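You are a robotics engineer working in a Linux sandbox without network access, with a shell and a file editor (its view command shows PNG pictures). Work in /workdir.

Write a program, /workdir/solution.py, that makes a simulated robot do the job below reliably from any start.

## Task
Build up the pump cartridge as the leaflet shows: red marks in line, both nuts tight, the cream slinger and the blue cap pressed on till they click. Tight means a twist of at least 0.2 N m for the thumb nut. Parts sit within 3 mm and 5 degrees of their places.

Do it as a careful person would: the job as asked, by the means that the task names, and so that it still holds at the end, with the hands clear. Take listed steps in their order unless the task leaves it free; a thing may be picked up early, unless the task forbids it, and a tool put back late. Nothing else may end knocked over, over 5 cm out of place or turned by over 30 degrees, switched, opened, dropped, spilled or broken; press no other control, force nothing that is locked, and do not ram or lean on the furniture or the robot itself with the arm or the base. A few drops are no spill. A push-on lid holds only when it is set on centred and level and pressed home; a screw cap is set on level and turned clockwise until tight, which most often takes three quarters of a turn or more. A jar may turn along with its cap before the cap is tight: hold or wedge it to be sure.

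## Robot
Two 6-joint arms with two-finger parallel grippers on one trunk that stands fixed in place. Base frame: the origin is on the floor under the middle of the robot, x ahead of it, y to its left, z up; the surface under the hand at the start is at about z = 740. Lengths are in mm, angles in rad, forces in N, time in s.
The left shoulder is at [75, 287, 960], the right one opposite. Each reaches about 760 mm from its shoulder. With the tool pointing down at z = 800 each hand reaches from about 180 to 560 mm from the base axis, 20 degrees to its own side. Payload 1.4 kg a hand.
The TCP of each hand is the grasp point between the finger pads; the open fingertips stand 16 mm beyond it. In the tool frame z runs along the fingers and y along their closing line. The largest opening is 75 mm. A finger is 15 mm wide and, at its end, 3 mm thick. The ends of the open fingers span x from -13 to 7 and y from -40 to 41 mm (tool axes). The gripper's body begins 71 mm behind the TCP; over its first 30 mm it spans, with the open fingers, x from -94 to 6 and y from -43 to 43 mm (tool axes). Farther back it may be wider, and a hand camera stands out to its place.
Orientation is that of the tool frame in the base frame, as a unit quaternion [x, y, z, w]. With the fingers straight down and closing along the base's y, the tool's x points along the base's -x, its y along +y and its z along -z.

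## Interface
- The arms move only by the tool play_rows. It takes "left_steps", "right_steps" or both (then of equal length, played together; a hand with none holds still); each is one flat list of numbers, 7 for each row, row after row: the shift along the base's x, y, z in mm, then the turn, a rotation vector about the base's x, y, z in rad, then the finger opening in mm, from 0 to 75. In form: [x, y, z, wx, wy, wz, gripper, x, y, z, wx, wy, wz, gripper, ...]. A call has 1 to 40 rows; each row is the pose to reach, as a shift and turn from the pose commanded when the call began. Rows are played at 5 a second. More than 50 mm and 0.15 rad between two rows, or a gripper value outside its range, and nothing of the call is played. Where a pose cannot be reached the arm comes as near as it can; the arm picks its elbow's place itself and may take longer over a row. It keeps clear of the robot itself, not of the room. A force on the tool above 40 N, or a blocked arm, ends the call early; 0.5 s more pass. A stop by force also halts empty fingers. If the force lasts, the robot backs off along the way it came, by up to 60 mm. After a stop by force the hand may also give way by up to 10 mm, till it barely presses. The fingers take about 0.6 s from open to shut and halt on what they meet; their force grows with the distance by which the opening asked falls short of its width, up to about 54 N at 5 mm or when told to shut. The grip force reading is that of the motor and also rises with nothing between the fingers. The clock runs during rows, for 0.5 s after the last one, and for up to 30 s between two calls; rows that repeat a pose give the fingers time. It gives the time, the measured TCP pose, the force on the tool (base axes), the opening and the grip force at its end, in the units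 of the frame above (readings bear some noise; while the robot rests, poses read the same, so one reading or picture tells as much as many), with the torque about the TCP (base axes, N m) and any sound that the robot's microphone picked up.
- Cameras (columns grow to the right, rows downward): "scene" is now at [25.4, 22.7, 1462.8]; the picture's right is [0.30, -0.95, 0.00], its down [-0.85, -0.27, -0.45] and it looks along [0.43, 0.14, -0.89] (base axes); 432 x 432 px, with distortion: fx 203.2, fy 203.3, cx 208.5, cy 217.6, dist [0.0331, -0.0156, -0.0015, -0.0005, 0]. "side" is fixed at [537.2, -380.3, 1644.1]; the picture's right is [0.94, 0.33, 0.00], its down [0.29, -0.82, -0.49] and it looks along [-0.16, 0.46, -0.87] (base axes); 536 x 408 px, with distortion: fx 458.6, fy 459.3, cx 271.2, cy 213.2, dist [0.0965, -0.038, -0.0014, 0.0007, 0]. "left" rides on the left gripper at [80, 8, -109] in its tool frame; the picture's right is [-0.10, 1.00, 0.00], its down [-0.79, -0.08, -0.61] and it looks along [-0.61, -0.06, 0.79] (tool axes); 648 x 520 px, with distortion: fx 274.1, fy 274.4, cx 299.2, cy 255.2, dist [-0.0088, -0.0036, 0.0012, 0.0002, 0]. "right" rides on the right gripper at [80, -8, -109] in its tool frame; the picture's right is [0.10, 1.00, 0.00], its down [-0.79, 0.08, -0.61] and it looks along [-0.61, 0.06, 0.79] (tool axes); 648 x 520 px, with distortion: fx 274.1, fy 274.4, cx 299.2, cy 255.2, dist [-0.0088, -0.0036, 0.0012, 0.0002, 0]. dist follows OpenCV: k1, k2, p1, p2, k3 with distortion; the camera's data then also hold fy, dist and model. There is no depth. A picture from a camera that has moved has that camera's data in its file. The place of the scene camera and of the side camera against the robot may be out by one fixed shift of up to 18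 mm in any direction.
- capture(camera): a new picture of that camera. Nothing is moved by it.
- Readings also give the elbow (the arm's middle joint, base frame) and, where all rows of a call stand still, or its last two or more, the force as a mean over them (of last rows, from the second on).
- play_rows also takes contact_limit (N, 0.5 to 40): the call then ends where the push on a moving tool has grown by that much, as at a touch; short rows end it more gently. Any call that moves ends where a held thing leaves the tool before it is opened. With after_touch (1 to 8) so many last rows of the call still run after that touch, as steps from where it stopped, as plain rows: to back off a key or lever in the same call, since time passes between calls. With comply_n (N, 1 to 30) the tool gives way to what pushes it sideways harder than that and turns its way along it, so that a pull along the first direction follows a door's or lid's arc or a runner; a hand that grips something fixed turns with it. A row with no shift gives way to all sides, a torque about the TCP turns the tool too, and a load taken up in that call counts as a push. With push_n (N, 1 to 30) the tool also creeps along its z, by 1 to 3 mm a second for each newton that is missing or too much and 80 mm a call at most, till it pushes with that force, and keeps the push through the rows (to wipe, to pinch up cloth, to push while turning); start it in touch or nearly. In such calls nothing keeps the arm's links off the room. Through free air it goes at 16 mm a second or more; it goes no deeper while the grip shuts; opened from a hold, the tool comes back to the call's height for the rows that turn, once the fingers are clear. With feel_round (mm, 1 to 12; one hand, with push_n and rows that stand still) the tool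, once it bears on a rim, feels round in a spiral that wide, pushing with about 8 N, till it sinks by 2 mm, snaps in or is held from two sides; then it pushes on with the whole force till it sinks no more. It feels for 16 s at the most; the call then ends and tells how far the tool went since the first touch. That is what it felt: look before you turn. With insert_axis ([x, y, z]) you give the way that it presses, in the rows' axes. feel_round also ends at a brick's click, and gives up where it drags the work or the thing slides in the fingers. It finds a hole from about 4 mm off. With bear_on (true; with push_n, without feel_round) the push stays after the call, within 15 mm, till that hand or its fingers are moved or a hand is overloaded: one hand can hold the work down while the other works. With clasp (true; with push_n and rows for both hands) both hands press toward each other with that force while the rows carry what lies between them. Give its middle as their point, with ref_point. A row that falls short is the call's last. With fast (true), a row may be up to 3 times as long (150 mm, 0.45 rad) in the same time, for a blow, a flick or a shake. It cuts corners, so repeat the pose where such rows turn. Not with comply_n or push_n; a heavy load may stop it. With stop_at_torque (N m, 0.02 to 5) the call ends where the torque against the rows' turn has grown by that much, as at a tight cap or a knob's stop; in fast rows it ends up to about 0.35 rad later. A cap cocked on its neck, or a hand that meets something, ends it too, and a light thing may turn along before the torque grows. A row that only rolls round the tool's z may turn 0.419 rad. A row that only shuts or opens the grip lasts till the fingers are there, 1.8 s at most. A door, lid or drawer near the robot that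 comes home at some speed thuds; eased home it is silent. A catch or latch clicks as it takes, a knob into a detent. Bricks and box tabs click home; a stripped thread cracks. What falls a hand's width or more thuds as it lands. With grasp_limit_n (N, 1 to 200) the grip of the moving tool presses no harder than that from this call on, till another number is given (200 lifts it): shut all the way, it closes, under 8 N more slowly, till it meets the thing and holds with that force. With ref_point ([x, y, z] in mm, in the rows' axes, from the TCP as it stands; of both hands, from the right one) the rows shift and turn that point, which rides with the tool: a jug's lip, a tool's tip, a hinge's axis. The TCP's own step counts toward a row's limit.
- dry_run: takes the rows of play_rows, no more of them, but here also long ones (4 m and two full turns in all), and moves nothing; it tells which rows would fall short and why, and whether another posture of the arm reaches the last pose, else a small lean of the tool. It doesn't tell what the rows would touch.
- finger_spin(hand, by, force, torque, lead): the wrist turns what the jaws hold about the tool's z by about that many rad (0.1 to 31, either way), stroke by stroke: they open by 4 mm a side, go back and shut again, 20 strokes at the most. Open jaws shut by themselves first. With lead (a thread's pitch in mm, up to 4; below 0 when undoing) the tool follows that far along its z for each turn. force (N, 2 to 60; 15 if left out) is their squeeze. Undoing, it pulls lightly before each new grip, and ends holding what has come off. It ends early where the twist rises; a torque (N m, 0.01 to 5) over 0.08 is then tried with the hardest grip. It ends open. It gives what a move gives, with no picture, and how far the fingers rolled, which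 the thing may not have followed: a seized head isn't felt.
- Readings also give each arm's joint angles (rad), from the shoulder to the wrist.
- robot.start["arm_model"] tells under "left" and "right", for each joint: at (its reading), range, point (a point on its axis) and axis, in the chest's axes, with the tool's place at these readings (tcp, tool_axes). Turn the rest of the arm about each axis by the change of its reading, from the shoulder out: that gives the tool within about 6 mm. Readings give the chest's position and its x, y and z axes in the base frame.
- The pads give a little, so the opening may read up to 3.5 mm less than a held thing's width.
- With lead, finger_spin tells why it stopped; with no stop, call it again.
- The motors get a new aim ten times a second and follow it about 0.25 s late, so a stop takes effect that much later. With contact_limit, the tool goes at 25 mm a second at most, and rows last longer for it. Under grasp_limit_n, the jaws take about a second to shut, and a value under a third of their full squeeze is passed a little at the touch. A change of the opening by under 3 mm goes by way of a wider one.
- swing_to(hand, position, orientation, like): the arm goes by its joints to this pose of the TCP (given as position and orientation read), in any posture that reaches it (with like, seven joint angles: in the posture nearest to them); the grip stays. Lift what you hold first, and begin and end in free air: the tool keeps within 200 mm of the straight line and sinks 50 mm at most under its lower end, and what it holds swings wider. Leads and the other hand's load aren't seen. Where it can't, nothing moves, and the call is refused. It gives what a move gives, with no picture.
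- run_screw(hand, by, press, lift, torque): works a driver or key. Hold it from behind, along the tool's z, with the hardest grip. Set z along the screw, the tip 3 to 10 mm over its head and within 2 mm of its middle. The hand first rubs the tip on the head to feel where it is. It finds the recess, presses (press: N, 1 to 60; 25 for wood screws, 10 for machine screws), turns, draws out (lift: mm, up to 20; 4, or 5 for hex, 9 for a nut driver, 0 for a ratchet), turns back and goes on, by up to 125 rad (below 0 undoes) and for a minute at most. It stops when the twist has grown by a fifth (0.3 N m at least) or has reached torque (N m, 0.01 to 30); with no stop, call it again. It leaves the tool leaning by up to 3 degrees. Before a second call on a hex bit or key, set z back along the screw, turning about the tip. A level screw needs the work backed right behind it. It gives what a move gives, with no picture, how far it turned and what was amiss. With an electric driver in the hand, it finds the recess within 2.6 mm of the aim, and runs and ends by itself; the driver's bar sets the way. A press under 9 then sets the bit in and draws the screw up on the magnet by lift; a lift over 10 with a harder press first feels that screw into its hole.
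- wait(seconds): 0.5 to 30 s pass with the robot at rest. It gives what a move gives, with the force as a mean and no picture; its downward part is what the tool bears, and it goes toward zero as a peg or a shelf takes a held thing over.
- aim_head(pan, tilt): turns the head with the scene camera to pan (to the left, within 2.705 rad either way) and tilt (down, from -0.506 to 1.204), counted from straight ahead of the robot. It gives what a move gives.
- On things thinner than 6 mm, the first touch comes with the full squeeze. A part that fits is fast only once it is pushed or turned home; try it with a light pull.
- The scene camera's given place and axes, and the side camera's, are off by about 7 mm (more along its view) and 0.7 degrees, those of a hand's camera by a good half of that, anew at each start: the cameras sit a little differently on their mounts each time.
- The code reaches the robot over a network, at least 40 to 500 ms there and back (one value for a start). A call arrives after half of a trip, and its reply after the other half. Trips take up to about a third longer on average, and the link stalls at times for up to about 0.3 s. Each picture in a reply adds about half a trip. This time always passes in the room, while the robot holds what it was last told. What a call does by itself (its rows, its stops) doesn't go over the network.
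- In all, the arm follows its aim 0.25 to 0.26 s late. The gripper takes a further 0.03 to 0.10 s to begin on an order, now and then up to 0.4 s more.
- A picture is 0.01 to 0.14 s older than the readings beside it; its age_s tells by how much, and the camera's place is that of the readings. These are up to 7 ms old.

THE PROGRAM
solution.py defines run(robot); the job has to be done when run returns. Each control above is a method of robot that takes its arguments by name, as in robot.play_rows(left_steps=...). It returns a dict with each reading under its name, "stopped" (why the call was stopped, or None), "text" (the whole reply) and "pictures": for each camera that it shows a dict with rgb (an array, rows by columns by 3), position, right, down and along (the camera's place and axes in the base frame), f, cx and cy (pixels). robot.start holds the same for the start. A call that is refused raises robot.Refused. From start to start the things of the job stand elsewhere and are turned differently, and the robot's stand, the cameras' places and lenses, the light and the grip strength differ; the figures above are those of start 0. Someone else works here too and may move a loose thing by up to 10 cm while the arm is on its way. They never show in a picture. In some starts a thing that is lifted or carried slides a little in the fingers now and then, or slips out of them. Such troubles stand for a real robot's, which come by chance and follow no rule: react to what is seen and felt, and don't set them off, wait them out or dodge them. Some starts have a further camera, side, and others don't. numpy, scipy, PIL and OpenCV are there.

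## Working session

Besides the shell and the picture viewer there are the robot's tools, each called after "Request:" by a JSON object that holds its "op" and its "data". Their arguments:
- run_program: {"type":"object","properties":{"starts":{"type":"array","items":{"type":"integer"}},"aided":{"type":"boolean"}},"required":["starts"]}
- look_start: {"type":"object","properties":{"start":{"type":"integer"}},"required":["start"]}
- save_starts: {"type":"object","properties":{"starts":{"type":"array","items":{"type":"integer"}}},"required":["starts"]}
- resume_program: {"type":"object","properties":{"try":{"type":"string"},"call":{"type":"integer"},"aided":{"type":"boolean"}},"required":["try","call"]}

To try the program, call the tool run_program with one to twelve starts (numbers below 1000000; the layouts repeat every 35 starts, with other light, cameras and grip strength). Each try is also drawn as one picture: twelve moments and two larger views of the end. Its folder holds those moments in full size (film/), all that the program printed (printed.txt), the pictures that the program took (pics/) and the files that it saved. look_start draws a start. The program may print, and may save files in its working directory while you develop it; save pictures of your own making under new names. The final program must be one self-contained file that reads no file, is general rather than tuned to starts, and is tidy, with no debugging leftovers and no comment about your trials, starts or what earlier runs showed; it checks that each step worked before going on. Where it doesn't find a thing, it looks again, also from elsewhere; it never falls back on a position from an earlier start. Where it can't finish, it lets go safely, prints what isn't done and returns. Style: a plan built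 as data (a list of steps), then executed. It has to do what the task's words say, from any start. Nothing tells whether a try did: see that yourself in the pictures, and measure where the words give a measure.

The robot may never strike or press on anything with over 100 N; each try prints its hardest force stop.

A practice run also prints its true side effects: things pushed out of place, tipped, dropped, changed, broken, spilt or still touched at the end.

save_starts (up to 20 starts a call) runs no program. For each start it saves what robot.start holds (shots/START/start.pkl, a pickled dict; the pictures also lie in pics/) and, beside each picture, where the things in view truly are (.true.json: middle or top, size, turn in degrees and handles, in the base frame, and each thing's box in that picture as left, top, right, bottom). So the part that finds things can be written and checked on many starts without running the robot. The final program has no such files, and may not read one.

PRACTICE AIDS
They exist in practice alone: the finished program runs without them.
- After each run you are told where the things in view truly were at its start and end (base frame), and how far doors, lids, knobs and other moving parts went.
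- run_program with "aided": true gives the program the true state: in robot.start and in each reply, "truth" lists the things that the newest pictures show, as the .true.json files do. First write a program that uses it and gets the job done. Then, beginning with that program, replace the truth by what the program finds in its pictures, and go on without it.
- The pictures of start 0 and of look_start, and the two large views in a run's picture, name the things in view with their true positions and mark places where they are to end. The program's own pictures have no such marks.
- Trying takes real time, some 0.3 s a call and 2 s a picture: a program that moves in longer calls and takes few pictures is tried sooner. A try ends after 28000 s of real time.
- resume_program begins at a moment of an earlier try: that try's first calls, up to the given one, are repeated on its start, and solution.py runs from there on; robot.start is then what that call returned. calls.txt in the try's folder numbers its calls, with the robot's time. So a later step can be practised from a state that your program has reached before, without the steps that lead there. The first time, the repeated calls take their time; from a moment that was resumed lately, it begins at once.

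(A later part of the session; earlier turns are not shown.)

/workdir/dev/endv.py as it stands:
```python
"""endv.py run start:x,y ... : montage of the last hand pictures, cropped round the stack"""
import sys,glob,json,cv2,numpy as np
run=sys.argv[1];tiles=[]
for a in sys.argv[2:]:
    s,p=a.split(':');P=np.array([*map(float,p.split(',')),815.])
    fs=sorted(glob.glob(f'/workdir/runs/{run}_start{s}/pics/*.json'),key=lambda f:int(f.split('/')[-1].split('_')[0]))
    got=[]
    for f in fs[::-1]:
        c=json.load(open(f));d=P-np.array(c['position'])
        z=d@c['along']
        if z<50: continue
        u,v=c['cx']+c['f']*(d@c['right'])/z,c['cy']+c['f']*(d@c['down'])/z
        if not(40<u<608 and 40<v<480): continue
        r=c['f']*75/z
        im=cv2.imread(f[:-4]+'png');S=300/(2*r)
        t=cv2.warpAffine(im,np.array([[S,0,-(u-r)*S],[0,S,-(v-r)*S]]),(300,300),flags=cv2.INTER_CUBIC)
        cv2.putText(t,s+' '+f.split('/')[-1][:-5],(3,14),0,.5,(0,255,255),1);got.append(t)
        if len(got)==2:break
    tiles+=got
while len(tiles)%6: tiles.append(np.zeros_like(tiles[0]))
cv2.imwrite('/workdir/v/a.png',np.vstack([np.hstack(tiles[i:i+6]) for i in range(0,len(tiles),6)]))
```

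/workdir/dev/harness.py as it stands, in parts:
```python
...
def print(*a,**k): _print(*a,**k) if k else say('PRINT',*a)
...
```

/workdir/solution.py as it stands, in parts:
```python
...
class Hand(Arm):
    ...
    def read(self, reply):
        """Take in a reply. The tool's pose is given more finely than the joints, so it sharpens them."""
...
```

Request:
{"op": "run_program", "data": {"starts": [443,442,441,440,439,438,437,436,435,434,433]}}

```text
start 443: the program ran to its end; ended at 2202 s after 815 calls; force stops 0; side effects: none; picture: runs/050_start443/film.png
truly, at the start (base frame, mm): cartridge stand middle [424.0, 97.0, 794.0], turned -147.0 degrees; thick stator ring middle [620.0, 380.0, 766.0], turned -156.0 degrees; middle plate middle [639.0, 630.0, 755.0], turned -105.0 degrees; thin stator ring middle [482.0, 516.0, 763.0], turned -149.0 degrees; end cover middle [591.0, 208.0, 746.0], turned -47.0 degrees; tall rotor middle [467.0, 262.0, 766.0], turned 32.0 degrees; short rotor middle [713.0, 606.0, 762.0], turned 50.0 degrees; long vane middle [431.0, -40.0, 760.0], turned -90.0 degrees; short vane middle [520.0, -310.0, 748.0], turned 105.0 degrees; dowel pin middle [496.0, -40.0, 759.0], turned -90.0 degrees; clamp washer middle [496.0, -150.0, 764.0], turned -90.0 degrees; long vane middle [431.0, -95.0, 760.0], turned -90.0 degrees; short vane middle [442.0, -283.0, 748.0], turned -94.0 degrees; dowel pin middle [496.0, -95.0, 759.0], turned -90.0 degrees; clamp washer middle [496.0, -205.0, 764.0], turned -90.0 degrees; bearing bush middle [682.0, 89.0, 748.0], turned 128.0 degrees
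truly, at the end (base frame, mm): cartridge stand middle [424.0, 97.0, 794.0], turned -147.0 degrees; thick stator ring middle [425.0, 97.0, 785.0], turned -147.0 degrees; middle plate middle [425.0, 97.0, 801.0], turned -147.0 degrees; thin stator ring middle [425.0, 97.0, 814.0], turned -147.0 degrees; end cover middle [424.0, 98.0, 828.0], turned -147.0 degrees; tall rotor middle [425.0, 97.0, 789.0], turned 33.0 degrees; short rotor middle [424.0, 97.0, 828.0], turned 32.0 degrees; clamp washer middle [389.0, 75.0, 836.0], turned -148.0 degrees; clamp washer middle [458.0, 119.0, 836.0], turned -56.0 degrees; bearing bush middle [424.0, 98.0, 833.0], turned 147.0 degrees; exhaust valve middle [436.0, 80.0, 835.0], turned -86.0 degrees; thumb nut middle [458.0, 119.0, 847.0], turned -78.0 degrees; thumb nut middle [390.0, 75.0, 847.0], turned -6.0 degrees; gas ballast cap middle [413.0, 116.0, 838.0], turned 129.0 degrees; oil slinger middle [424.0, 97.0, 850.0], turned -99.0 degrees; small parts board middle [536.0, -125.0, 751.0], turned -90.0 degrees
trying again: the red valve is not where it was
The cartridge is built up.

start 442: the program ran to its end; ended at 2015 s after 667 calls; force stops 0; side effects: none; picture: runs/050_start442/film.png
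truly, at the start (base frame, mm): cartridge stand middle [392.0, 139.0, 794.0], turned 105.0 degrees; thick stator ring middle [416.0, 515.0, 766.0], turned 30.0 degrees; middle plate middle [669.0, 542.0, 753.0], turned -40.0 degrees; thin stator ring middle [587.0, 271.0, 763.0], turned -82.0 degrees; end cover middle [496.0, 343.0, 761.0], turned -99.0 degrees; tall rotor middle [302.0, 417.0, 766.0], turned 150.0 degrees; short rotor middle [549.0, 483.0, 777.0], turned 110.0 degrees; long vane middle [381.0, -90.0, 760.0], turned -90.0 degrees; short vane middle [608.0, -28.0, 748.0], turned 151.0 degrees; dowel pin middle [446.0, -90.0, 759.0], turned -90.0 degrees; clamp washer middle [446.0, -200.0, 764.0], turned -90.0 degrees; long vane middle [381.0, -145.0, 760.0], turned -90.0 degrees; short vane middle [319.0, -101.0, 748.0], turned -167.0 degrees; dowel pin middle [446.0, -145.0, 759.0], turned -90.0 degrees; clamp washer middle [446.0, -255.0, 764.0], turned -90.0 degrees; bearing bush middle [520.0, 71.0, 748.0], turned -10.0 degrees
truly, at the end (base frame, mm): cartridge stand middle [391.0, 139.0, 794.0], turned 105.0 degrees; thick stator ring middle [392.0, 139.0, 785.0], turned 104.0 degrees; middle plate middle [392.0, 140.0, 801.0], turned 105.0 degrees; thin stator ring middle [392.0, 139.0, 814.0], turned 104.0 degrees; end cover middle [391.0, 139.0, 828.0], turned 104.0 degrees; tall rotor middle [392.0, 139.0, 789.0], turned 105.0 degrees; short rotor middle [391.0, 139.0, 828.0], turned 105.0 degrees; long vane middle [388.0, 154.0, 785.0], turned -75.0 degrees; clamp washer middle [382.0, 178.0, 836.0], turned -76.0 degrees; long vane middle [396.0, 123.0, 785.0], turned -74.0 degrees; clamp washer middle [402.0, 101.0, 836.0], turned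 165.0 degrees; bearing bush middle [391.0, 139.0, 833.0], turned 139.0 degrees; exhaust valve middle [370.0, 134.0, 835.0], turned -132.0 degrees; thumb nut middle [381.0, 178.0, 847.0], turned 3.0 degrees; thumb nut middle [402.0, 100.0, 847.0], turned 148.0 degrees; gas ballast cap middle [412.0, 144.0, 838.0], turned 116.0 degrees
trying again: the slinger is not where it was
The cartridge is built up.

start 441: the program ran to its end; ended at 1819 s after 692 calls; force stops 0; side effects: none; picture: runs/050_start441/film.png
truly, at the start (base frame, mm): cartridge stand middle [517.0, 111.0, 794.0], turned -1.0 degrees; thick stator ring middle [293.0, 309.0, 766.0], turned 169.0 degrees; middle plate middle [511.0, 557.0, 758.0], turned 83.0 degrees; thin stator ring middle [325.0, 461.0, 763.0], turned 13.0 degrees; end cover middle [540.0, 304.0, 761.0], turned -134.0 degrees; tall rotor middle [578.0, 403.0, 764.0], turned -32.0 degrees; short rotor middle [416.0, 237.0, 762.0], turned 102.0 degrees; long vane middle [331.0, -90.0, 760.0], turned -90.0 degrees; short vane middle [251.0, -320.0, 748.0], turned -86.0 degrees; dowel pin middle [396.0, -90.0, 759.0], turned -90.0 degrees; clamp washer middle [396.0, -200.0, 764.0], turned -90.0 degrees; long vane middle [331.0, -145.0, 760.0], turned -90.0 degrees; short vane middle [256.0, -137.0, 748.0], turned 25.0 degrees; dowel pin middle [396.0, -145.0, 759.0], turned -90.0 degrees; clamp washer middle [396.0, -255.0, 764.0], turned -90.0 degrees; bearing bush middle [387.0, -378.0, 748.0], turned 23.0 degrees
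truly, at the end (base frame, mm): cartridge stand middle [478.0, 131.0, 794.0], turned -4.0 degrees; thick stator ring middle [477.0, 131.0, 785.0], turned -4.0 degrees; middle plate middle [477.0, 131.0, 801.0], turned -4.0 degrees; thin stator ring middle [477.0, 132.0, 814.0], turned -4.0 degrees; end cover middle [479.0, 131.0, 828.0], turned -4.0 degrees; tall rotor middle [478.0, 131.0, 789.0], turned -4.0 degrees; short rotor middle [479.0, 131.0, 828.0], turned 176.0 degrees; long vane middle [462.0, 132.0, 785.0], turned -4.0 degrees; short vane middle [463.0, 133.0, 814.0], turned -4.0 degrees; clamp washer middle [518.0, 129.0, 836.0], turned 17.0 degrees; long vane middle [493.0, 130.0, 785.0], turned -3.0 degrees; short vane middle [494.0, 130.0, 814.0], turned 176.0 degrees; clamp washer middle [437.0, 134.0, 836.0], turned -70.0 degrees; bearing bush middle [479.0, 131.0, 833.0], turned 6.0 degrees; exhaust valve middle [480.0, 152.0, 835.0], turned -14.0 degrees; thumb nut middle [438.0, 134.0, 847.0], turned 8.0 degrees
The cartridge is built up.

start 440: the program ran to its end; ended at 1911 s after 719 calls; force stops 0; side effects: none; picture: runs/050_start440/film.png
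truly, at the start (base frame, mm): cartridge stand middle [404.0, 194.0, 794.0], turned 84.0 degrees; thick stator ring middle [302.0, 403.0, 766.0], turned -27.0 degrees; middle plate middle [623.0, 568.0, 745.0], turned 76.0 degrees; thin stator ring middle [265.0, 648.0, 757.0], turned 84.0 degrees; end cover middle [492.0, 638.0, 761.0], turned 88.0 degrees; tall rotor middle [540.0, 342.0, 766.0], turned 58.0 degrees; short rotor middle [412.0, 611.0, 777.0], turned -121.0 degrees; long vane middle [331.0, 10.0, 760.0], turned -90.0 degrees; short vane middle [449.0, -270.0, 748.0], turned 124.0 degrees; dowel pin middle [396.0, 10.0, 759.0], turned -90.0 degrees; clamp washer middle [396.0, -100.0, 764.0], turned -90.0 degrees; long vane middle [331.0, -45.0, 760.0], turned -90.0 degrees; short vane middle [479.0, -275.0, 748.0], turned 150.0 degrees; dowel pin middle [396.0, -45.0, 759.0], turned -90.0 degrees; clamp washer middle [396.0, -155.0, 764.0], turned -90.0 degrees; bearing bush middle [336.0, 312.0, 748.0], turned -19.0 degrees
truly, at the end (base frame, mm): cartridge stand middle [404.0, 194.0, 794.0], turned 84.0 degrees; thick stator ring middle [405.0, 193.0, 785.0], turned 84.0 degrees; middle plate middle [405.0, 194.0, 801.0], turned -96.0 degrees; thin stator ring middle [405.0, 193.0, 814.0], turned 84.0 degrees; end cover middle [405.0, 193.0, 828.0], turned 84.0 degrees; tall rotor middle [405.0, 193.0, 789.0], turned 84.0 degrees; short rotor middle [405.0, 193.0, 828.0], turned -96.0 degrees; clamp washer middle [409.0, 234.0, 836.0], turned 112.0 degrees; clamp washer middle [400.0, 154.0, 836.0], turned -175.0 degrees; bearing bush middle [405.0, 194.0, 833.0], turned -6.0 degrees; exhaust valve middle [384.0, 196.0, 835.0], turned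 20.0 degrees; thumb nut middle [400.0, 153.0, 847.0], turned -142.0 degrees; thumb nut middle [409.0, 234.0, 847.0], turned -13.0 degrees; gas ballast cap middle [427.0, 191.0, 838.0], turned -11.0 degrees; oil slinger middle [405.0, 193.0, 848.0], turned -39.0 degrees; small parts board middle [436.0, -75.0, 751.0], turned -90.0 degrees
trying again: the middle plate is not where it was
trying again: the short vane does not go in
trying again: the short vane does not go in
The cartridge is built up.

start 439: the program ran to its end; ended at 2820 s after 1240 calls; force stops 1, the hardest at 40 N; side effects: vp long vane0 on the floor; picture: runs/050_start439/film.png
truly, at the start (base frame, mm): cartridge stand middle [566.0, 117.0, 794.0], turned 52.0 degrees; thick stator ring middle [394.0, 255.0, 761.0], turned 142.0 degrees; middle plate middle [524.0, 515.0, 760.0], turned 172.0 degrees; thin stator ring middle [526.0, 378.0, 763.0], turned -88.0 degrees; end cover middle [396.0, 97.0, 746.0], turned -65.0 degrees; tall rotor middle [673.0, 542.0, 764.0], turned 11.0 degrees; short rotor middle [430.0, 352.0, 777.0], turned 71.0 degrees; long vane middle [381.0, -90.0, 760.0], turned -90.0 degrees; short vane middle [410.0, -325.0, 748.0], turned 151.0 degrees; dowel pin middle [446.0, -90.0, 759.0], turned -90.0 degrees; clamp washer middle [446.0, -200.0, 764.0], turned -90.0 degrees; long vane middle [381.0, -145.0, 760.0], turned -90.0 degrees; short vane middle [303.0, -126.0, 748.0], turned -29.0 degrees; dowel pin middle [446.0, -145.0, 759.0], turned -90.0 degrees; clamp washer middle [446.0, -255.0, 764.0], turned -90.0 degrees; bearing bush middle [313.0, -238.0, 748.0], turned -14.0 degrees
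truly, at the end (base frame, mm): cartridge stand middle [536.0, 137.0, 794.0], turned 38.0 degrees; thick stator ring middle [537.0, 137.0, 785.0], turned 38.0 degrees; middle plate middle [524.0, 515.0, 760.0], turned 172.0 degrees; thin stator ring middle [526.0, 378.0, 763.0], turned -88.0 degrees; end cover middle [396.0, 97.0, 746.0], turned -65.0 degrees; tall rotor middle [536.0, 137.0, 789.0], turned -141.0 degrees; short rotor middle [430.0, 352.0, 777.0], turned 71.0 degrees; long vane middle [209.0, 789.0, 2.0], turned -50.0 degrees; short vane middle [410.0, -325.0, 748.0], turned 151.0 degrees; clamp washer middle [446.0, -201.0, 764.0], turned -90.0 degrees; long vane middle [548.0, 146.0, 785.0], turned 39.0 degrees; short vane middle [303.0, -126.0, 748.0], turned -29.0 degrees; clamp washer middle [446.0, -256.0, 764.0], turned -90.0 degrees; bearing bush middle [313.0, -238.0, 748.0], turned -14.0 degrees; exhaust valve middle [716.0, -319.0, 750.0], turned -164.0 degrees; thumb nut middle [505.0, -144.0, 764.0], turned 68.0 degrees
trying again: stopped in row 6 (right hand): the arm was blocked; the commanded pose is now the measured one
trying again: stopped in row 2 (left hand): the force on the tool passed its limit at 40 N (the readings are from after the stop); the commanded pose is now the measured one
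trying again: the long vane is not where it was
trying again: the fingers, 0.0 mm apart, missed the long vane
trying again: the long vane is not where it was
trying again: the fingers, 0.0 mm apart, missed the long vane
trying again: the long vane is not where it was
trying again: the fingers, 0.3 mm apart, missed the long vane
trying again: the fingers, 20.1 mm apart, missed the long vane
trying again: the fingers, 0.0 mm apart, missed the long vane
Stopped: the fingers, 0.0 mm apart, missed the long vane. Not done: long vane, middle plate, thin stator ring, short rotor, short vane, short vane, end cover, washer, washer, thumb nut, thumb nut, bearing bush, slinger, blue cap, red valve

start 438: the program ran to its end; ended at 1923 s after 659 calls; force stops 0; side effects: none; picture: runs/050_start438/film.png
truly, at the start (base frame, mm): cartridge stand middle [594.0, 178.0, 794.0], turned -133.0 degrees; thick stator ring middle [404.0, 578.0, 763.0], turned -117.0 degrees; middle plate middle [397.0, 456.0, 760.0], turned -157.0 degrees; thin stator ring middle [615.0, 620.0, 757.0], turned -92.0 degrees; end cover middle [390.0, 255.0, 746.0], turned -122.0 degrees; tall rotor middle [506.0, 664.0, 766.0], turned -69.0 degrees; short rotor middle [646.0, 443.0, 777.0], turned -85.0 degrees; long vane middle [449.0, -42.0, 760.0], turned -91.0 degrees; short vane middle [396.0, 86.0, 748.0], turned -111.0 degrees; dowel pin middle [514.0, -43.0, 759.0], turned -91.0 degrees; clamp washer middle [512.0, -153.0, 764.0], turned -91.0 degrees; long vane middle [448.0, -97.0, 760.0], turned -91.0 degrees; short vane middle [429.0, 116.0, 748.0], turned 170.0 degrees; dowel pin middle [513.0, -98.0, 759.0], turned -91.0 degrees; clamp washer middle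 [511.0, -208.0, 764.0], turned -91.0 degrees; bearing bush middle [524.0, -343.0, 748.0], turned -121.0 degrees
truly, at the end (base frame, mm): cartridge stand middle [553.0, 182.0, 794.0], turned -135.0 degrees; thick stator ring middle [553.0, 182.0, 785.0], turned -135.0 degrees; middle plate middle [553.0, 182.0, 801.0], turned -135.0 degrees; thin stator ring middle [553.0, 182.0, 814.0], turned -135.0 degrees; end cover middle [553.0, 182.0, 828.0], turned -135.0 degrees; tall rotor middle [553.0, 182.0, 789.0], turned -136.0 degrees; short rotor middle [553.0, 182.0, 828.0], turned -136.0 degrees; short vane middle [564.0, 193.0, 814.0], turned 43.0 degrees; clamp washer middle [524.0, 153.0, 836.0], turned 2.0 degrees; short vane middle [541.0, 171.0, 814.0], turned -137.0 degrees; clamp washer middle [581.0, 211.0, 836.0], turned -75.0 degrees; bearing bush middle [553.0, 182.0, 833.0], turned -109.0 degrees; exhaust valve middle [569.0, 167.0, 835.0], turned 65.0 degrees; thumb nut middle [524.0, 153.0, 847.0], turned -167.0 degrees; thumb nut middle [581.0, 210.0, 847.0], turned -31.0 degrees; gas ballast cap middle [538.0, 197.0, 838.0], turned 73.0 degrees
The cartridge is built up.

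start 437: the program ran to its end; ended at 2201 s after 778 calls; force stops 0; side effects: none; picture: runs/050_start437/film.png
truly, at the start (base frame, mm): cartridge stand middle [471.0, 264.0, 794.0], turned 8.0 degrees; thick stator ring middle [298.0, 222.0, 751.0], turned -93.0 degrees; middle plate middle [407.0, 652.0, 760.0], turned 106.0 degrees; thin stator ring middle [257.0, 586.0, 756.0], turned -83.0 degrees; end cover middle [529.0, 471.0, 761.0], turned -99.0 degrees; tall rotor middle [283.0, 484.0, 764.0], turned -3.0 degrees; short rotor middle [580.0, 612.0, 770.0], turned -34.0 degrees; long vane middle [331.0, 10.0, 760.0], turned -90.0 degrees; short vane middle [412.0, 137.0, 748.0], turned -27.0 degrees; dowel pin middle [396.0, 10.0, 759.0], turned -90.0 degrees; clamp washer middle [396.0, -100.0, 764.0], turned -90.0 degrees; long vane middle [331.0, -45.0, 760.0], turned -90.0 degrees; short vane middle [267.0, -203.0, 748.0], turned 175.0 degrees; dowel pin middle [396.0, -45.0, 759.0], turned -90.0 degrees; clamp washer middle [396.0, -155.0, 764.0], turned -90.0 degrees; bearing bush middle [261.0, -79.0, 748.0], turned -12.0 degrees
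truly, at the end (base frame, mm): cartridge stand middle [471.0, 263.0, 794.0], turned 8.0 degrees; thick stator ring middle [472.0, 264.0, 785.0], turned 8.0 degrees; middle plate middle [471.0, 264.0, 801.0], turned 8.0 degrees; thin stator ring middle [472.0, 263.0, 814.0], turned 8.0 degrees; end cover middle [472.0, 264.0, 828.0], turned 8.0 degrees; tall rotor middle [472.0, 264.0, 789.0], turned 10.0 degrees; short rotor middle [472.0, 264.0, 828.0], turned 10.0 degrees; long vane middle [455.0, 261.0, 785.0], turned 9.0 degrees; clamp washer middle [511.0, 270.0, 836.0], turned -57.0 degrees; short vane middle [456.0, 261.0, 814.0], turned 11.0 degrees; clamp washer middle [432.0, 258.0, 836.0], turned -51.0 degrees; bearing bush middle [472.0, 264.0, 833.0], turned 39.0 degrees; exhaust valve middle [469.0, 286.0, 835.0], turned 2.0 degrees; thumb nut middle [431.0, 258.0, 847.0], turned 146.0 degrees; thumb nut middle [512.0, 269.0, 847.0], turned -93.0 degrees; gas ballast cap middle [475.0, 243.0, 838.0], turned -110.0 degrees
trying again: the dowel pin does not go in
trying again: the dowel pin is not where it was
The cartridge is built up.

start 436: the program ran to its end; ended at 2181 s after 756 calls; force stops 0; side effects: none; picture: runs/050_start436/film.png
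truly, at the start (base frame, mm): cartridge stand middle [520.0, 303.0, 794.0], turned 80.0 degrees; thick stator ring middle [388.0, 350.0, 751.0], turned 116.0 degrees; middle plate middle [392.0, 633.0, 760.0], turned 29.0 degrees; thin stator ring middle [625.0, 676.0, 757.0], turned 171.0 degrees; end cover middle [357.0, 506.0, 761.0], turned -122.0 degrees; tall rotor middle [609.0, 169.0, 766.0], turned 6.0 degrees; short rotor middle [257.0, 650.0, 762.0], turned -172.0 degrees; long vane middle [331.0, 60.0, 760.0], turned -90.0 degrees; short vane middle [427.0, 240.0, 748.0], turned 129.0 degrees; dowel pin middle [396.0, 60.0, 759.0], turned -90.0 degrees; clamp washer middle [396.0, -50.0, 764.0], turned -90.0 degrees; long vane middle [331.0, 5.0, 760.0], turned -90.0 degrees; dowel pin middle [396.0, 5.0, 759.0], turned -90.0 degrees; clamp washer middle [396.0, -105.0, 764.0], turned -90.0 degrees; bearing bush middle [633.0, -98.0, 748.0], turned -78.0 degrees; exhaust valve middle [417.0, 183.0, 750.0], turned -156.0 degrees
truly, at the end (base frame, mm): cartridge stand middle [520.0, 303.0, 794.0], turned 80.0 degrees; thick stator ring middle [521.0, 304.0, 785.0], turned 80.0 degrees; middle plate middle [519.0, 303.0, 801.0], turned 80.0 degrees; thin stator ring middle [519.0, 303.0, 814.0], turned 80.0 degrees; end cover middle [520.0, 304.0, 828.0], turned 80.0 degrees; tall rotor middle [520.0, 303.0, 789.0], turned -100.0 degrees; short rotor middle [520.0, 303.0, 828.0], turned 80.0 degrees; long vane middle [523.0, 318.0, 785.0], turned 80.0 degrees; short vane middle [522.0, 318.0, 814.0], turned -100.0 degrees; dowel pin middle [508.0, 334.0, 775.0], turned 170.0 degrees; clamp washer middle [527.0, 343.0, 836.0], turned 6.0 degrees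; long vane middle [517.0, 288.0, 785.0], turned 80.0 degrees; dowel pin middle [499.0, 279.0, 775.0], turned -8.0 degrees; clamp washer middle [513.0, 263.0, 836.0], turned 178.0 degrees; bearing bush middle [520.0, 304.0, 833.0], turned -10.0 degrees; exhaust valve middle [499.0, 307.0, 835.0], turned 153.0 degrees
trying again: stopped in row 1 (left hand): the held thing left the tool; the commanded pose is now the measured one
trying again: the end cover does not go home
The cartridge is built up.

start 435: the program ran to its end; ended at 2933 s after 879 calls; force stops 0; side effects: none; picture: runs/050_start435/film.png
truly, at the start (base frame, mm): cartridge stand middle [611.0, 284.0, 794.0], turned 8.0 degrees; thick stator ring middle [411.0, 299.0, 751.0], turned 162.0 degrees; middle plate middle [672.0, 474.0, 757.0], turned 80.0 degrees; thin stator ring middle [424.0, 623.0, 763.0], turned 173.0 degrees; end cover middle [475.0, 176.0, 746.0], turned 93.0 degrees; tall rotor middle [566.0, 763.0, 766.0], turned 54.0 degrees; short rotor middle [473.0, 388.0, 769.0], turned -17.0 degrees; long vane middle [431.0, 60.0, 760.0], turned -90.0 degrees; short vane middle [566.0, 191.0, 748.0], turned -50.0 degrees; dowel pin middle [496.0, 60.0, 759.0], turned -90.0 degrees; clamp washer middle [496.0, -50.0, 764.0], turned -90.0 degrees; long vane middle [431.0, 5.0, 760.0], turned -90.0 degrees; short vane middle [356.0, 84.0, 748.0], turned -142.0 degrees; dowel pin middle [496.0, 5.0, 759.0], turned -90.0 degrees; clamp washer middle [496.0, -105.0, 764.0], turned -90.0 degrees; bearing bush middle [452.0, -191.0, 748.0], turned 41.0 degrees
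truly, at the end (base frame, mm): cartridge stand middle [569.0, 281.0, 794.0], turned 7.0 degrees; thick stator ring middle [568.0, 282.0, 785.0], turned 7.0 degrees; middle plate middle [569.0, 282.0, 801.0], turned -173.0 degrees; thin stator ring middle [570.0, 280.0, 814.0], turned 7.0 degrees; end cover middle [570.0, 281.0, 828.0], turned 7.0 degrees; tall rotor middle [569.0, 281.0, 789.0], turned 5.0 degrees; short rotor middle [570.0, 281.0, 828.0], turned -174.0 degrees; long vane middle [552.0, 279.0, 785.0], turned 5.0 degrees; short vane middle [553.0, 279.0, 814.0], turned 5.0 degrees; dowel pin middle [594.0, 302.0, 775.0], turned -52.0 degrees; clamp washer middle [610.0, 286.0, 836.0], turned -57.0 degrees; long vane middle [583.0, 283.0, 785.0], turned 5.0 degrees; short vane middle [586.0, 282.0, 814.0], turned -174.0 degrees; dowel pin middle [540.0, 294.0, 775.0], turned -53.0 degrees; clamp washer middle [528.0, 276.0, 836.0], turned -30.0 degrees; bearing bush middle [570.0, 281.0, 833.0], turned 153.0 degrees
trying again: the fingers, 0.0 mm apart, missed the middle plate
trying again: the bearing bush does not go in
trying again: the red valve does not go in
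The cartridge is built up.

start 434: the program ran to its end; ended at 2192 s after 823 calls; force stops 0; side effects: none; picture: runs/050_start434/film.png
truly, at the start (base frame, mm): cartridge stand middle [616.0, 75.0, 794.0], turned 178.0 degrees; thick stator ring middle [405.0, 385.0, 766.0], turned 174.0 degrees; middle plate middle [541.0, 402.0, 760.0], turned 173.0 degrees; thin stator ring middle [627.0, 497.0, 763.0], turned 166.0 degrees; end cover middle [390.0, 212.0, 746.0], turned 93.0 degrees; tall rotor middle [533.0, 207.0, 766.0], turned 6.0 degrees; short rotor middle [518.0, 312.0, 777.0], turned 149.0 degrees; long vane middle [431.0, -90.0, 760.0], turned -90.0 degrees; short vane middle [349.0, -174.0, 748.0], turned 90.0 degrees; dowel pin middle [496.0, -90.0, 759.0], turned -90.0 degrees; clamp washer middle [496.0, -200.0, 764.0], turned -90.0 degrees; long vane middle [431.0, -145.0, 760.0], turned -90.0 degrees; short vane middle [716.0, -90.0, 748.0], turned -54.0 degrees; dowel pin middle [496.0, -145.0, 759.0], turned -90.0 degrees; clamp washer middle [496.0, -255.0, 764.0], turned -90.0 degrees; bearing bush middle [482.0, 112.0, 748.0], turned 8.0 degrees
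truly, at the end (base frame, mm): cartridge stand middle [471.0, 61.0, 794.0], turned 157.0 degrees; thick stator ring middle [472.0, 61.0, 785.0], turned 157.0 degrees; middle plate middle [471.0, 60.0, 801.0], turned 158.0 degrees; thin stator ring middle [471.0, 60.0, 814.0], turned 157.0 degrees; end cover middle [472.0, 61.0, 828.0], turned 157.0 degrees; tall rotor middle [471.0, 60.0, 789.0], turned -23.0 degrees; short rotor middle [471.0, 60.0, 828.0], turned -22.0 degrees; clamp washer middle [434.0, 76.0, 836.0], turned 127.0 degrees; clamp washer middle [508.0, 45.0, 836.0], turned -27.0 degrees; bearing bush middle [471.0, 61.0, 833.0], turned 94.0 degrees; exhaust valve middle [463.0, 41.0, 835.0], turned -126.0 degrees; thumb nut middle [434.0, 76.0, 847.0], turned -138.0 degrees; thumb nut middle [508.0, 45.0, 847.0], turned 18.0 degrees; gas ballast cap middle [480.0, 81.0, 838.0], turned -102.0 degrees; oil slinger middle [471.0, 60.0, 848.0], turned -14.0 degrees; small parts board middle [534.0, -174.0, 751.0], turned -89.0 degrees
trying again: the right arm cannot go straight there
trying again: the fingers, 0.0 mm apart, missed the short vane
trying again: the right arm cannot go straight there
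The cartridge is built up.

start 433: the program ran to its end; ended at 574 s after 198 calls; force stops 0; side effects: vp ring is still touched; vp right board is still touched; picture: runs/050_start433/film.png
truly, at the start (base frame, mm): cartridge stand middle [419.0, 189.0, 794.0], turned -179.0 degrees; thick stator ring middle [565.0, 560.0, 766.0], turned 22.0 degrees; middle plate middle [393.0, 517.0, 760.0], turned -148.0 degrees; thin stator ring middle [263.0, 591.0, 757.0], turned -90.0 degrees; end cover middle [340.0, 399.0, 761.0], turned 0.0 degrees; tall rotor middle [292.0, 228.0, 766.0], turned 38.0 degrees; short rotor middle [549.0, 375.0, 777.0], turned -106.0 degrees; long vane middle [331.0, -40.0, 760.0], turned -90.0 degrees; dowel pin middle [396.0, -40.0, 759.0], turned -90.0 degrees; clamp washer middle [396.0, -150.0, 764.0], turned -90.0 degrees; long vane middle [331.0, -95.0, 760.0], turned -90.0 degrees; short vane middle [489.0, 96.0, 748.0], turned 65.0 degrees; dowel pin middle [396.0, -95.0, 759.0], turned -90.0 degrees; clamp washer middle [396.0, -205.0, 764.0], turned -90.0 degrees; bearing bush middle [263.0, -6.0, 748.0], turned 147.0 degrees; exhaust valve middle [297.0, 108.0, 750.0], turned 148.0 degrees
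truly, at the end (base frame, mm): cartridge stand middle [419.0, 189.0, 794.0], turned -179.0 degrees; thick stator ring middle [391.0, -4.0, 776.0], turned -107.0 degrees; middle plate middle [393.0, 517.0, 760.0], turned -148.0 degrees; thin stator ring middle [263.0, 591.0, 757.0], turned -90.0 degrees; end cover middle [340.0, 399.0, 761.0], turned 0.0 degrees; tall rotor middle [292.0, 228.0, 766.0], turned 38.0 degrees; short rotor middle [549.0, 375.0, 777.0], turned -106.0 degrees; long vane middle [331.0, -40.0, 760.0], turned -90.0 degrees; short vane middle [665.0, -174.0, 748.0], turned 52.0 degrees; dowel pin middle [391.0, 171.0, 775.0], turned -134.0 degrees; clamp washer middle [396.0, -150.0, 764.0], turned -90.0 degrees; long vane middle [331.0, -95.0, 760.0], turned -90.0 degrees; dowel pin middle [446.0, 172.0, 775.0], turned -15.0 degrees; clamp washer middle [396.0, -205.0, 764.0], turned -90.0 degrees; bearing bush middle [263.0, -6.0, 748.0], turned 147.0 degrees; exhaust valve middle [297.0, 108.0, 750.0], turned 148.0 degrees
trying again: the dowel pin does not go home
trying again: the dowel pin does not go home
trying again: stopped in row 4 (right hand): the arm was blocked; the commanded pose is now the measured one
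trying again: stopped in row 5 (right hand): the arm was blocked; the commanded pose is now the measured one
trying again: stopped in row 5 (right hand): the arm was blocked; the commanded pose is now the measured one
trying again: stopped in row 5 (right hand): the arm was blocked; the commanded pose is now the measured one
trying again: stopped in row 5 (right hand): the arm was blocked; the commanded pose is now the measured one
trying again: stopped in row 5 (right hand): the arm was blocked; the commanded pose is now the measured one
trying again: stopped in row 5 (right hand): the arm was blocked; the commanded pose is now the measured one
trying again: stopped in row 5 (right hand): the arm was blocked; the commanded pose is now the measured one
trying again: stopped in row 5 (right hand): the arm was blocked; the commanded pose is now the measured one
Stopped: stopped in row 5 (right hand): the arm was blocked; the commanded pose is now the measured one. Not done: thick stator ring, tall rotor, long vane, long vane, middle plate, thin stator ring, short rotor, short vane, short vane, end cover, washer, washer, thumb nut, thumb nut, bearing bush, slinger, blue cap, red valve
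trying again: stopped in row 9 (right hand): the arm was blocked; the commanded pose is now the measured one
trying again: stopped in row 5 (right hand): the arm was blocked; the commanded pose is now the measured one
trying again: stopped in row 5 (right hand): the arm was blocked; the commanded pose is now the measured one
trying again: stopped in row 5 (right hand): the arm was blocked; the commanded pose is now the measured one
trying again: stopped in row 5 (right hand): the arm was blocked; the commanded pose is now the measured one
trying again: stopped in row 5 (right hand): the arm was blocked; the commanded pose is now the measured one
trying again: stopped in row 5 (right hand): the arm was blocked; the commanded pose is now the measured one
trying again: stopped in row 5 (right hand): the arm was blocked; the commanded pose is now the measured one
trying again: stopped in row 5 (right hand): the arm was blocked; the commanded pose is now the measured one
```

```bash
cd /workdir && cmp solution.py dev/solution_50.py && echo same && python -c "import ast;ast.parse(open('solution.py').read());print('parses')" && wc -l solution.py && grep -nE "open\(|imwrite|np\.load|np\.save|pickle|truth" solution.py | head; timeout 60 python dev/endv.py 050 443:424,97 442:391,139 441:478,131 440:404,194 438:553,182 437:471,263 436:520,303 435:569,281 434:471,61; ls -la v/a.png
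```

```text
same
parses
3074 solution.py
-rw-r--r-- 1 agent agent 2130529 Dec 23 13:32 v/a.png
```

View /workdir/runs/050_start433/film.png

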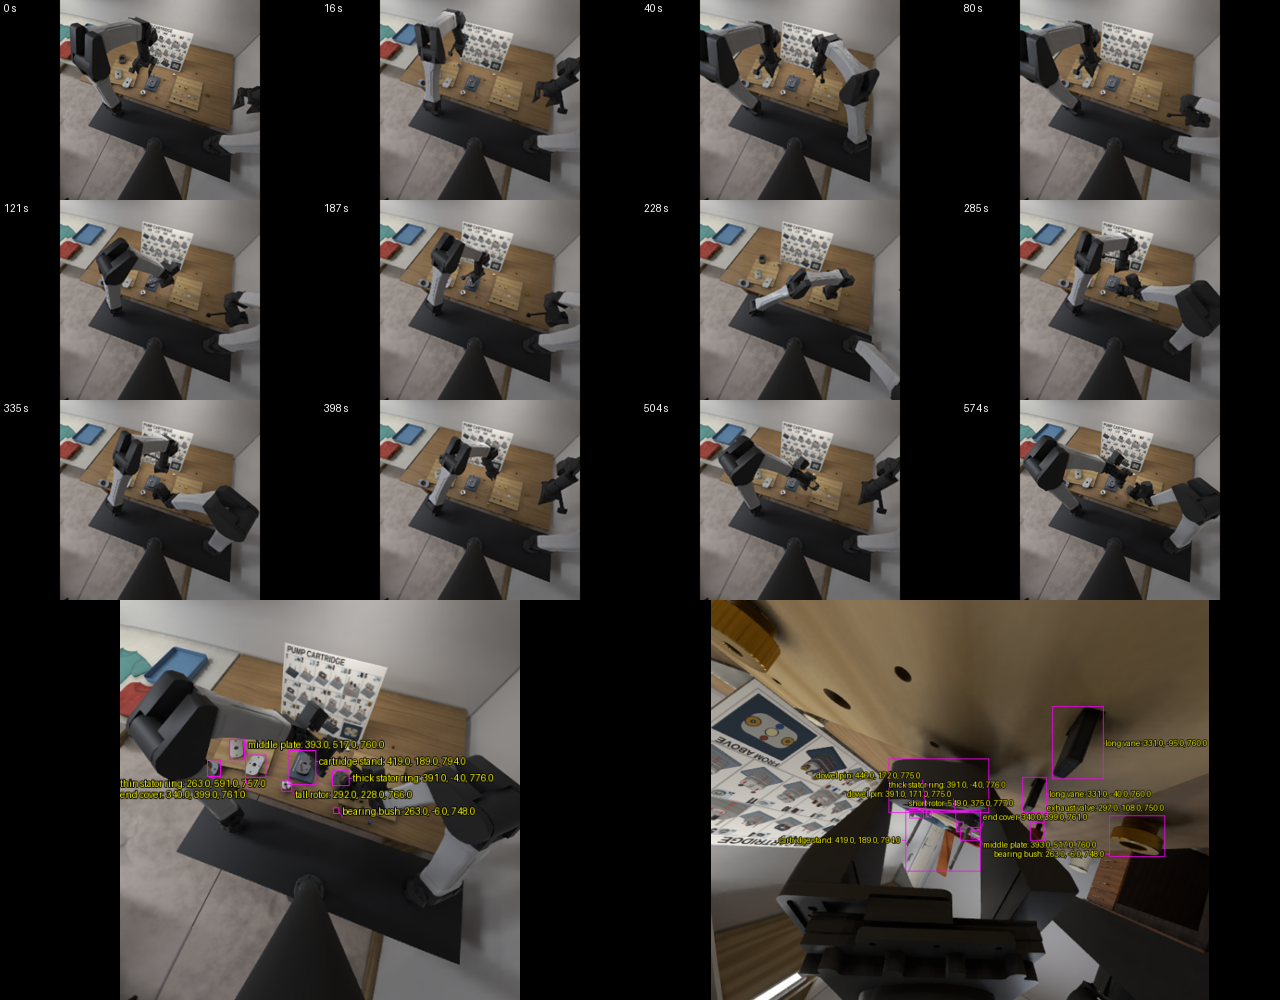

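View /workdir/v/a.png

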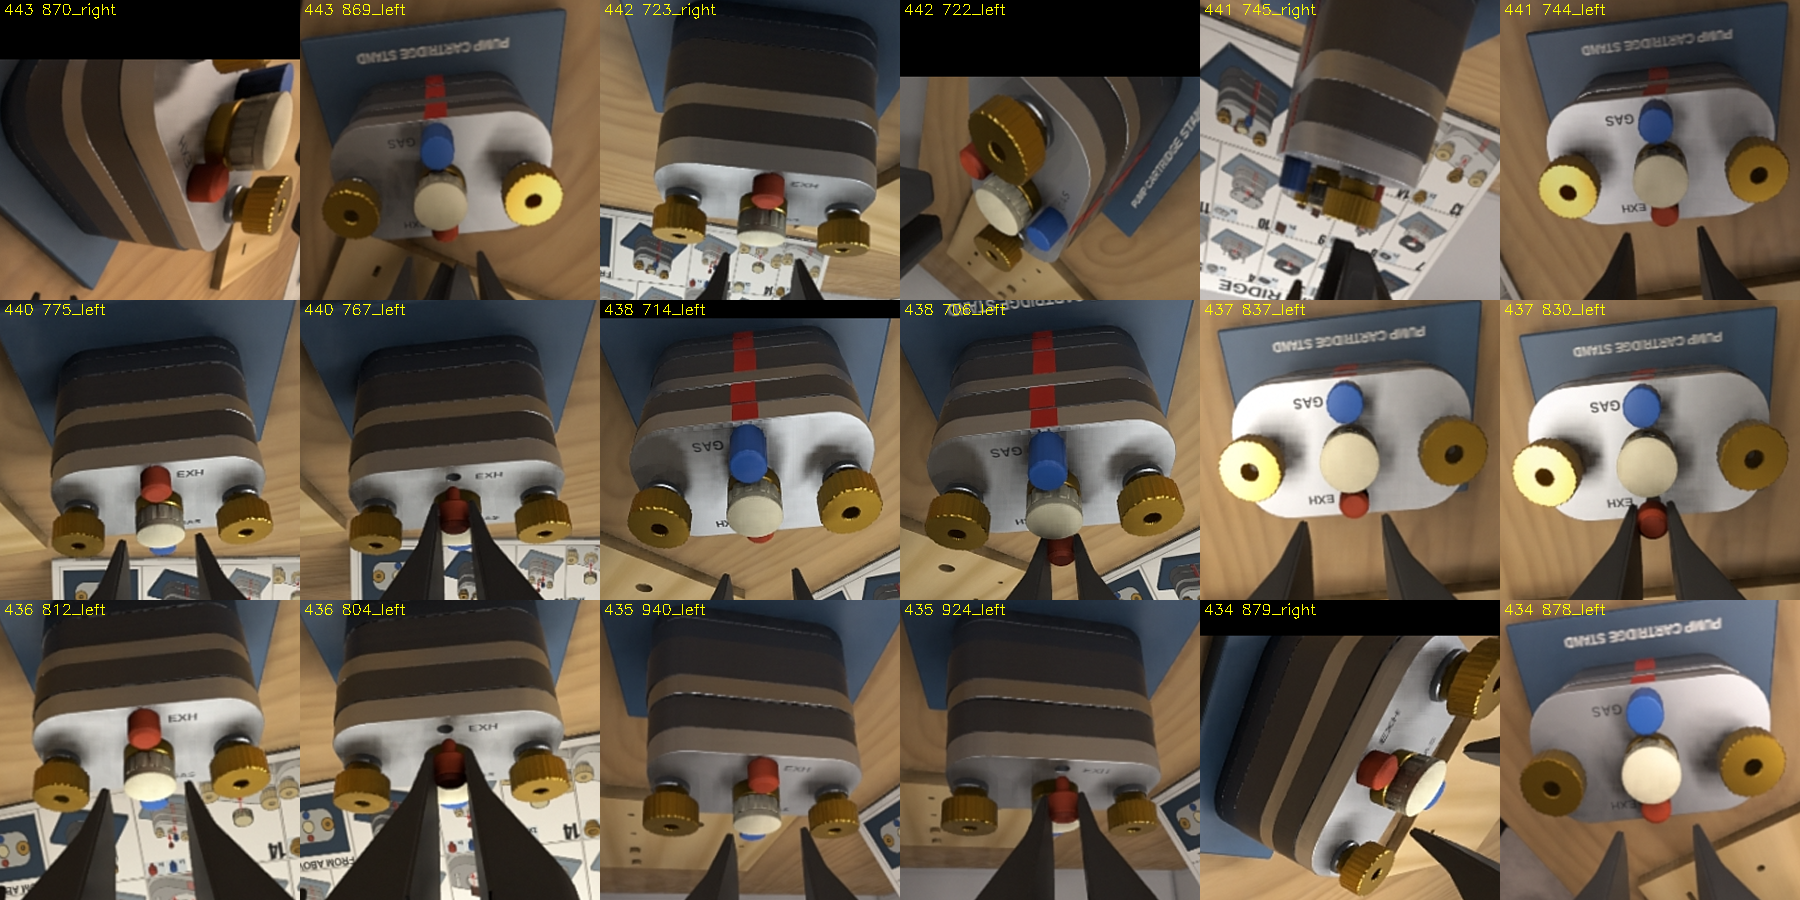

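```bash
cd /workdir && for s in 443 442 441 440 439 438 437 436 435 434 433; do echo "== $s"; tail -n 4 runs/050_start$s/printed.txt | cut -c1-260; done
```

```text
== 443
trying again: the red valve is not where it was
The cartridge is built up.
== 442
trying again: the slinger is not where it was
The cartridge is built up.
== 441
The cartridge is built up.
== 440
trying again: the middle plate is not where it was
trying again: the short vane does not go in
trying again: the short vane does not go in
The cartridge is built up.
== 439
trying again: the fingers, 0.3 mm apart, missed the long vane
trying again: the fingers, 20.1 mm apart, missed the long vane
trying again: the fingers, 0.0 mm apart, missed the long vane
Stopped: the fingers, 0.0 mm apart, missed the long vane. Not done: long vane, middle plate, thin stator ring, short rotor, short vane, short vane, end cover, washer, washer, thumb nut, thumb nut, bearing bush, slinger, blue cap, red valve
== 438
The cartridge is built up.
== 437
trying again: the dowel pin does not go in
trying again: the dowel pin is not where it was
The cartridge is built up.
== 436
trying again: stopped in row 1 (left hand): the held thing left the tool; the commanded pose is now the measured one
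trying again: the end cover does not go home
The cartridge is built up.
== 435
trying again: the fingers, 0.0 mm apart, missed the middle plate
trying again: the bearing bush does not go in
trying again: the red valve does not go in
The cartridge is built up.
== 434
trying again: the right arm cannot go straight there
trying again: the fingers, 0.0 mm apart, missed the short vane
trying again: the right arm cannot go straight there
The cartridge is built up.
== 433
trying again: stopped in row 5 (right hand): the arm was blocked; the commanded pose is now the measured one
trying again: stopped in row 5 (right hand): the arm was blocked; the commanded pose is now the measured one
trying again: stopped in row 5 (right hand): the arm was blocked; the commanded pose is now the measured one
trying again: stopped in row 5 (right hand): the arm was blocked; the commanded pose is now the measured one
```

```bash
cd /workdir && ls runs/050_start433 && wc -l runs/050_start433/printed.txt runs/050_start433/calls.txt && cut -c1-220 runs/050_start433/printed.txt | uniq -c | tail -n 20 && tail -n 14 runs/050_start433/calls.txt | cut -c1-200; grep -n "^def run" solution.py; tail -n 130 solution.py
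```

```text
calls.txt
film
film.png
pics
printed.txt
solution.py
  21 runs/050_start433/printed.txt
 198 runs/050_start433/calls.txt
 219 total
      2 trying again: the dowel pin does not go home
      1 trying again: stopped in row 4 (right hand): the arm was blocked; the commanded pose is now the measured one
      8 trying again: stopped in row 5 (right hand): the arm was blocked; the commanded pose is now the measured one
      1 Stopped: stopped in row 5 (right hand): the arm was blocked; the commanded pose is now the measured one. Not done: thick stator ring, tall rotor, long vane, long vane, middle plate, thin stator ring, short rotor, short v
      1 trying again: stopped in row 9 (right hand): the arm was blocked; the commanded pose is now the measured one
      8 trying again: stopped in row 5 (right hand): the arm was blocked; the commanded pose is now the measured one
185 542.8 s play_rows
186 545.1 s play_rows
187 547.5 s play_rows
188 549.8 s play_rows
189 552.9 s play_rows
190 555.3 s play_rows
191 557.6 s play_rows
192 559.9 s play_rows
193 562.2 s play_rows
194 564.5 s play_rows
195 566.8 s play_rows
196 569.1 s play_rows
197 571.4 s play_rows
198 573.8 s play_rows
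3058:def run(robot):
        part, mouth = self.placed[step], raised(self.seat(step), step.rims[-1] - 3)
        guesses = [(part.kind, T) for tilt in (25, 50, 80) for T in mouth @ turn(Z, angles(12)) @ turn(Y, tilt * DEG)]
        finding = recognise(guesses, scatter(2, 12, pose(part.shape.centre)), pictures, self.world.bodies(part), False)
        if finding.merit > max(merit + 0.1, 0.25) and tilt_of(finding.T) > 0.3:
            part.reset(finding.T, scatter(1.5, 8))
            part.fitted = False
        return not part.fitted

    def has_strayed(self, part):
        """Whether a part that isn't to be seen at its seat is found somewhere else."""
        world = self.world
        world.lose(part)
        known = list(world.things)
        self.seek_lost()
        if any(norm(thing.centre - part.centre) > 7 for thing in world.all(part.kind) if thing not in known):
            return True
        world.things = [*known, part]
        return False

    def check(self, step):
        """Look whether the part sits home, and push it there if it has stuck on the way."""
        world, part, pictures = self.world, self.placed[step], []
        for arm in world.arms:
            if norm(arm.T[:3, 3] - part.centre) < 350:
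                pictures.append(arm.look())
                for thing in self.stack(step):
                    sighted(world, pictures[-1], thing)
        merit, height = self.inspect(step, pictures)
        if merit < 0.35:
            pictures = close_looks(world, part.centre, part.kind.size[0], (50, 50))
            merit, height = self.inspect(step, pictures)
        if merit < 0.33 and not step.finish and (self.is_askew(step, pictures, merit) or self.has_strayed(part)):
            del self.placed[step]
            raise Trouble(f"the {part.kind.name} has not stayed in its place")
        if merit > 0.35 and height > (6 if part.kind is WASHER else 4) and step.drop and not step.finish:
            self.press(part, height, (2, 4))

    def make_fast(self):
        """Press on the parts that click in, till a click has been heard for each."""
        parts = [part for step, part in self.placed.items() if step.finish == "click"]
        for part in reversed(parts):
            if self.world.clicks < len(parts):
                self.press(part, 3, (8, 16, 24))
        if self.world.clicks < len(parts):
            raise Trouble(f"the {parts[-1].kind.name} does not click")

    def carry_out(self, step, attempt):
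        """Do a step, or what is left of it. Every other attempt begins with a new grip."""
        world, self.wishes = self.world, {}
        if world.holder and attempt % 2 == 0:
            part = world.holder.held
            self.put_aside(world.holder, step=step if part.kind is step.kind else None)
            if part in world.things:
                world.lose(part)
        if step not in self.placed:
            self.place(step)
        part = self.placed[step]
        if step.finish == "screw":
            self.tighten(part, self.seat(step))
        self.make_fast()
        self.check(step)

    # ------------------------------------------------ troubles

    def seek_lost(self):
        world = self.world
        while world.lost:
            kind, point = world.lost.pop()
            if kind is STAND:
                seek_stand(world)
            else:
                seek(world, kind, point)

    def recover(self):
        """Get the hands clear, feel whether a held part is still there, and look for whatever is lost."""
        world = self.world
        for arm in world.arms:
            if arm.held:
                arm.goal, arm.push = arm.q, np.zeros(6)
                arm.grip(0)
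                if arm.opening < 1.2:
                    world.lose(arm.held)
                    arm.held = None
        for arm in sorted(world.arms, key=lambda arm: arm.held is not None):
            arm.back_off()
        for arm in (*world.arms, world.left):
            if not arm.held:
                with suppress(Trouble):
                    arm.withdraw()
        self.seek_lost()

    def persist(self, action, *arguments):
        """Try an action again and again, putting things right in between."""
        for attempt in range(ATTEMPTS):
            try:
                if attempt:
                    self.recover()
                return action(*arguments, attempt)
            except Trouble as trouble:
                if attempt == ATTEMPTS - 1:
                    raise
                print(f"trying again: {trouble}")

    def leave(self, _):
        """Put down what is still held and take both hands away."""
        if self.world.holder:
            self.world.holder.back_off()
            self.put_aside(self.world.holder)
        for arm in self.world.arms:
            arm.back_off()
            arm.withdraw()


def run(robot):
    fitter, left_to_do = Fitter(robot), list(PLAN)
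    try:
        fitter.persist(fitter.survey)
        for leeway in LEEWAYS:
            with suppress(Trouble):
                fitter.persist(fitter.bring_stand_near, leeway)
            if fitter.can_build():
                break
        while left_to_do:
            fitter.persist(fitter.carry_out, left_to_do[0])
            left_to_do.pop(0)
        print("The cartridge is built up.")
    except (Trouble, robot.Refused) as trouble:
        print(f"Stopped: {trouble}. Not done: " + ", ".join(step.kind.name for step in left_to_do))
    with suppress(Trouble, robot.Refused):
        fitter.persist(fitter.leave)
```

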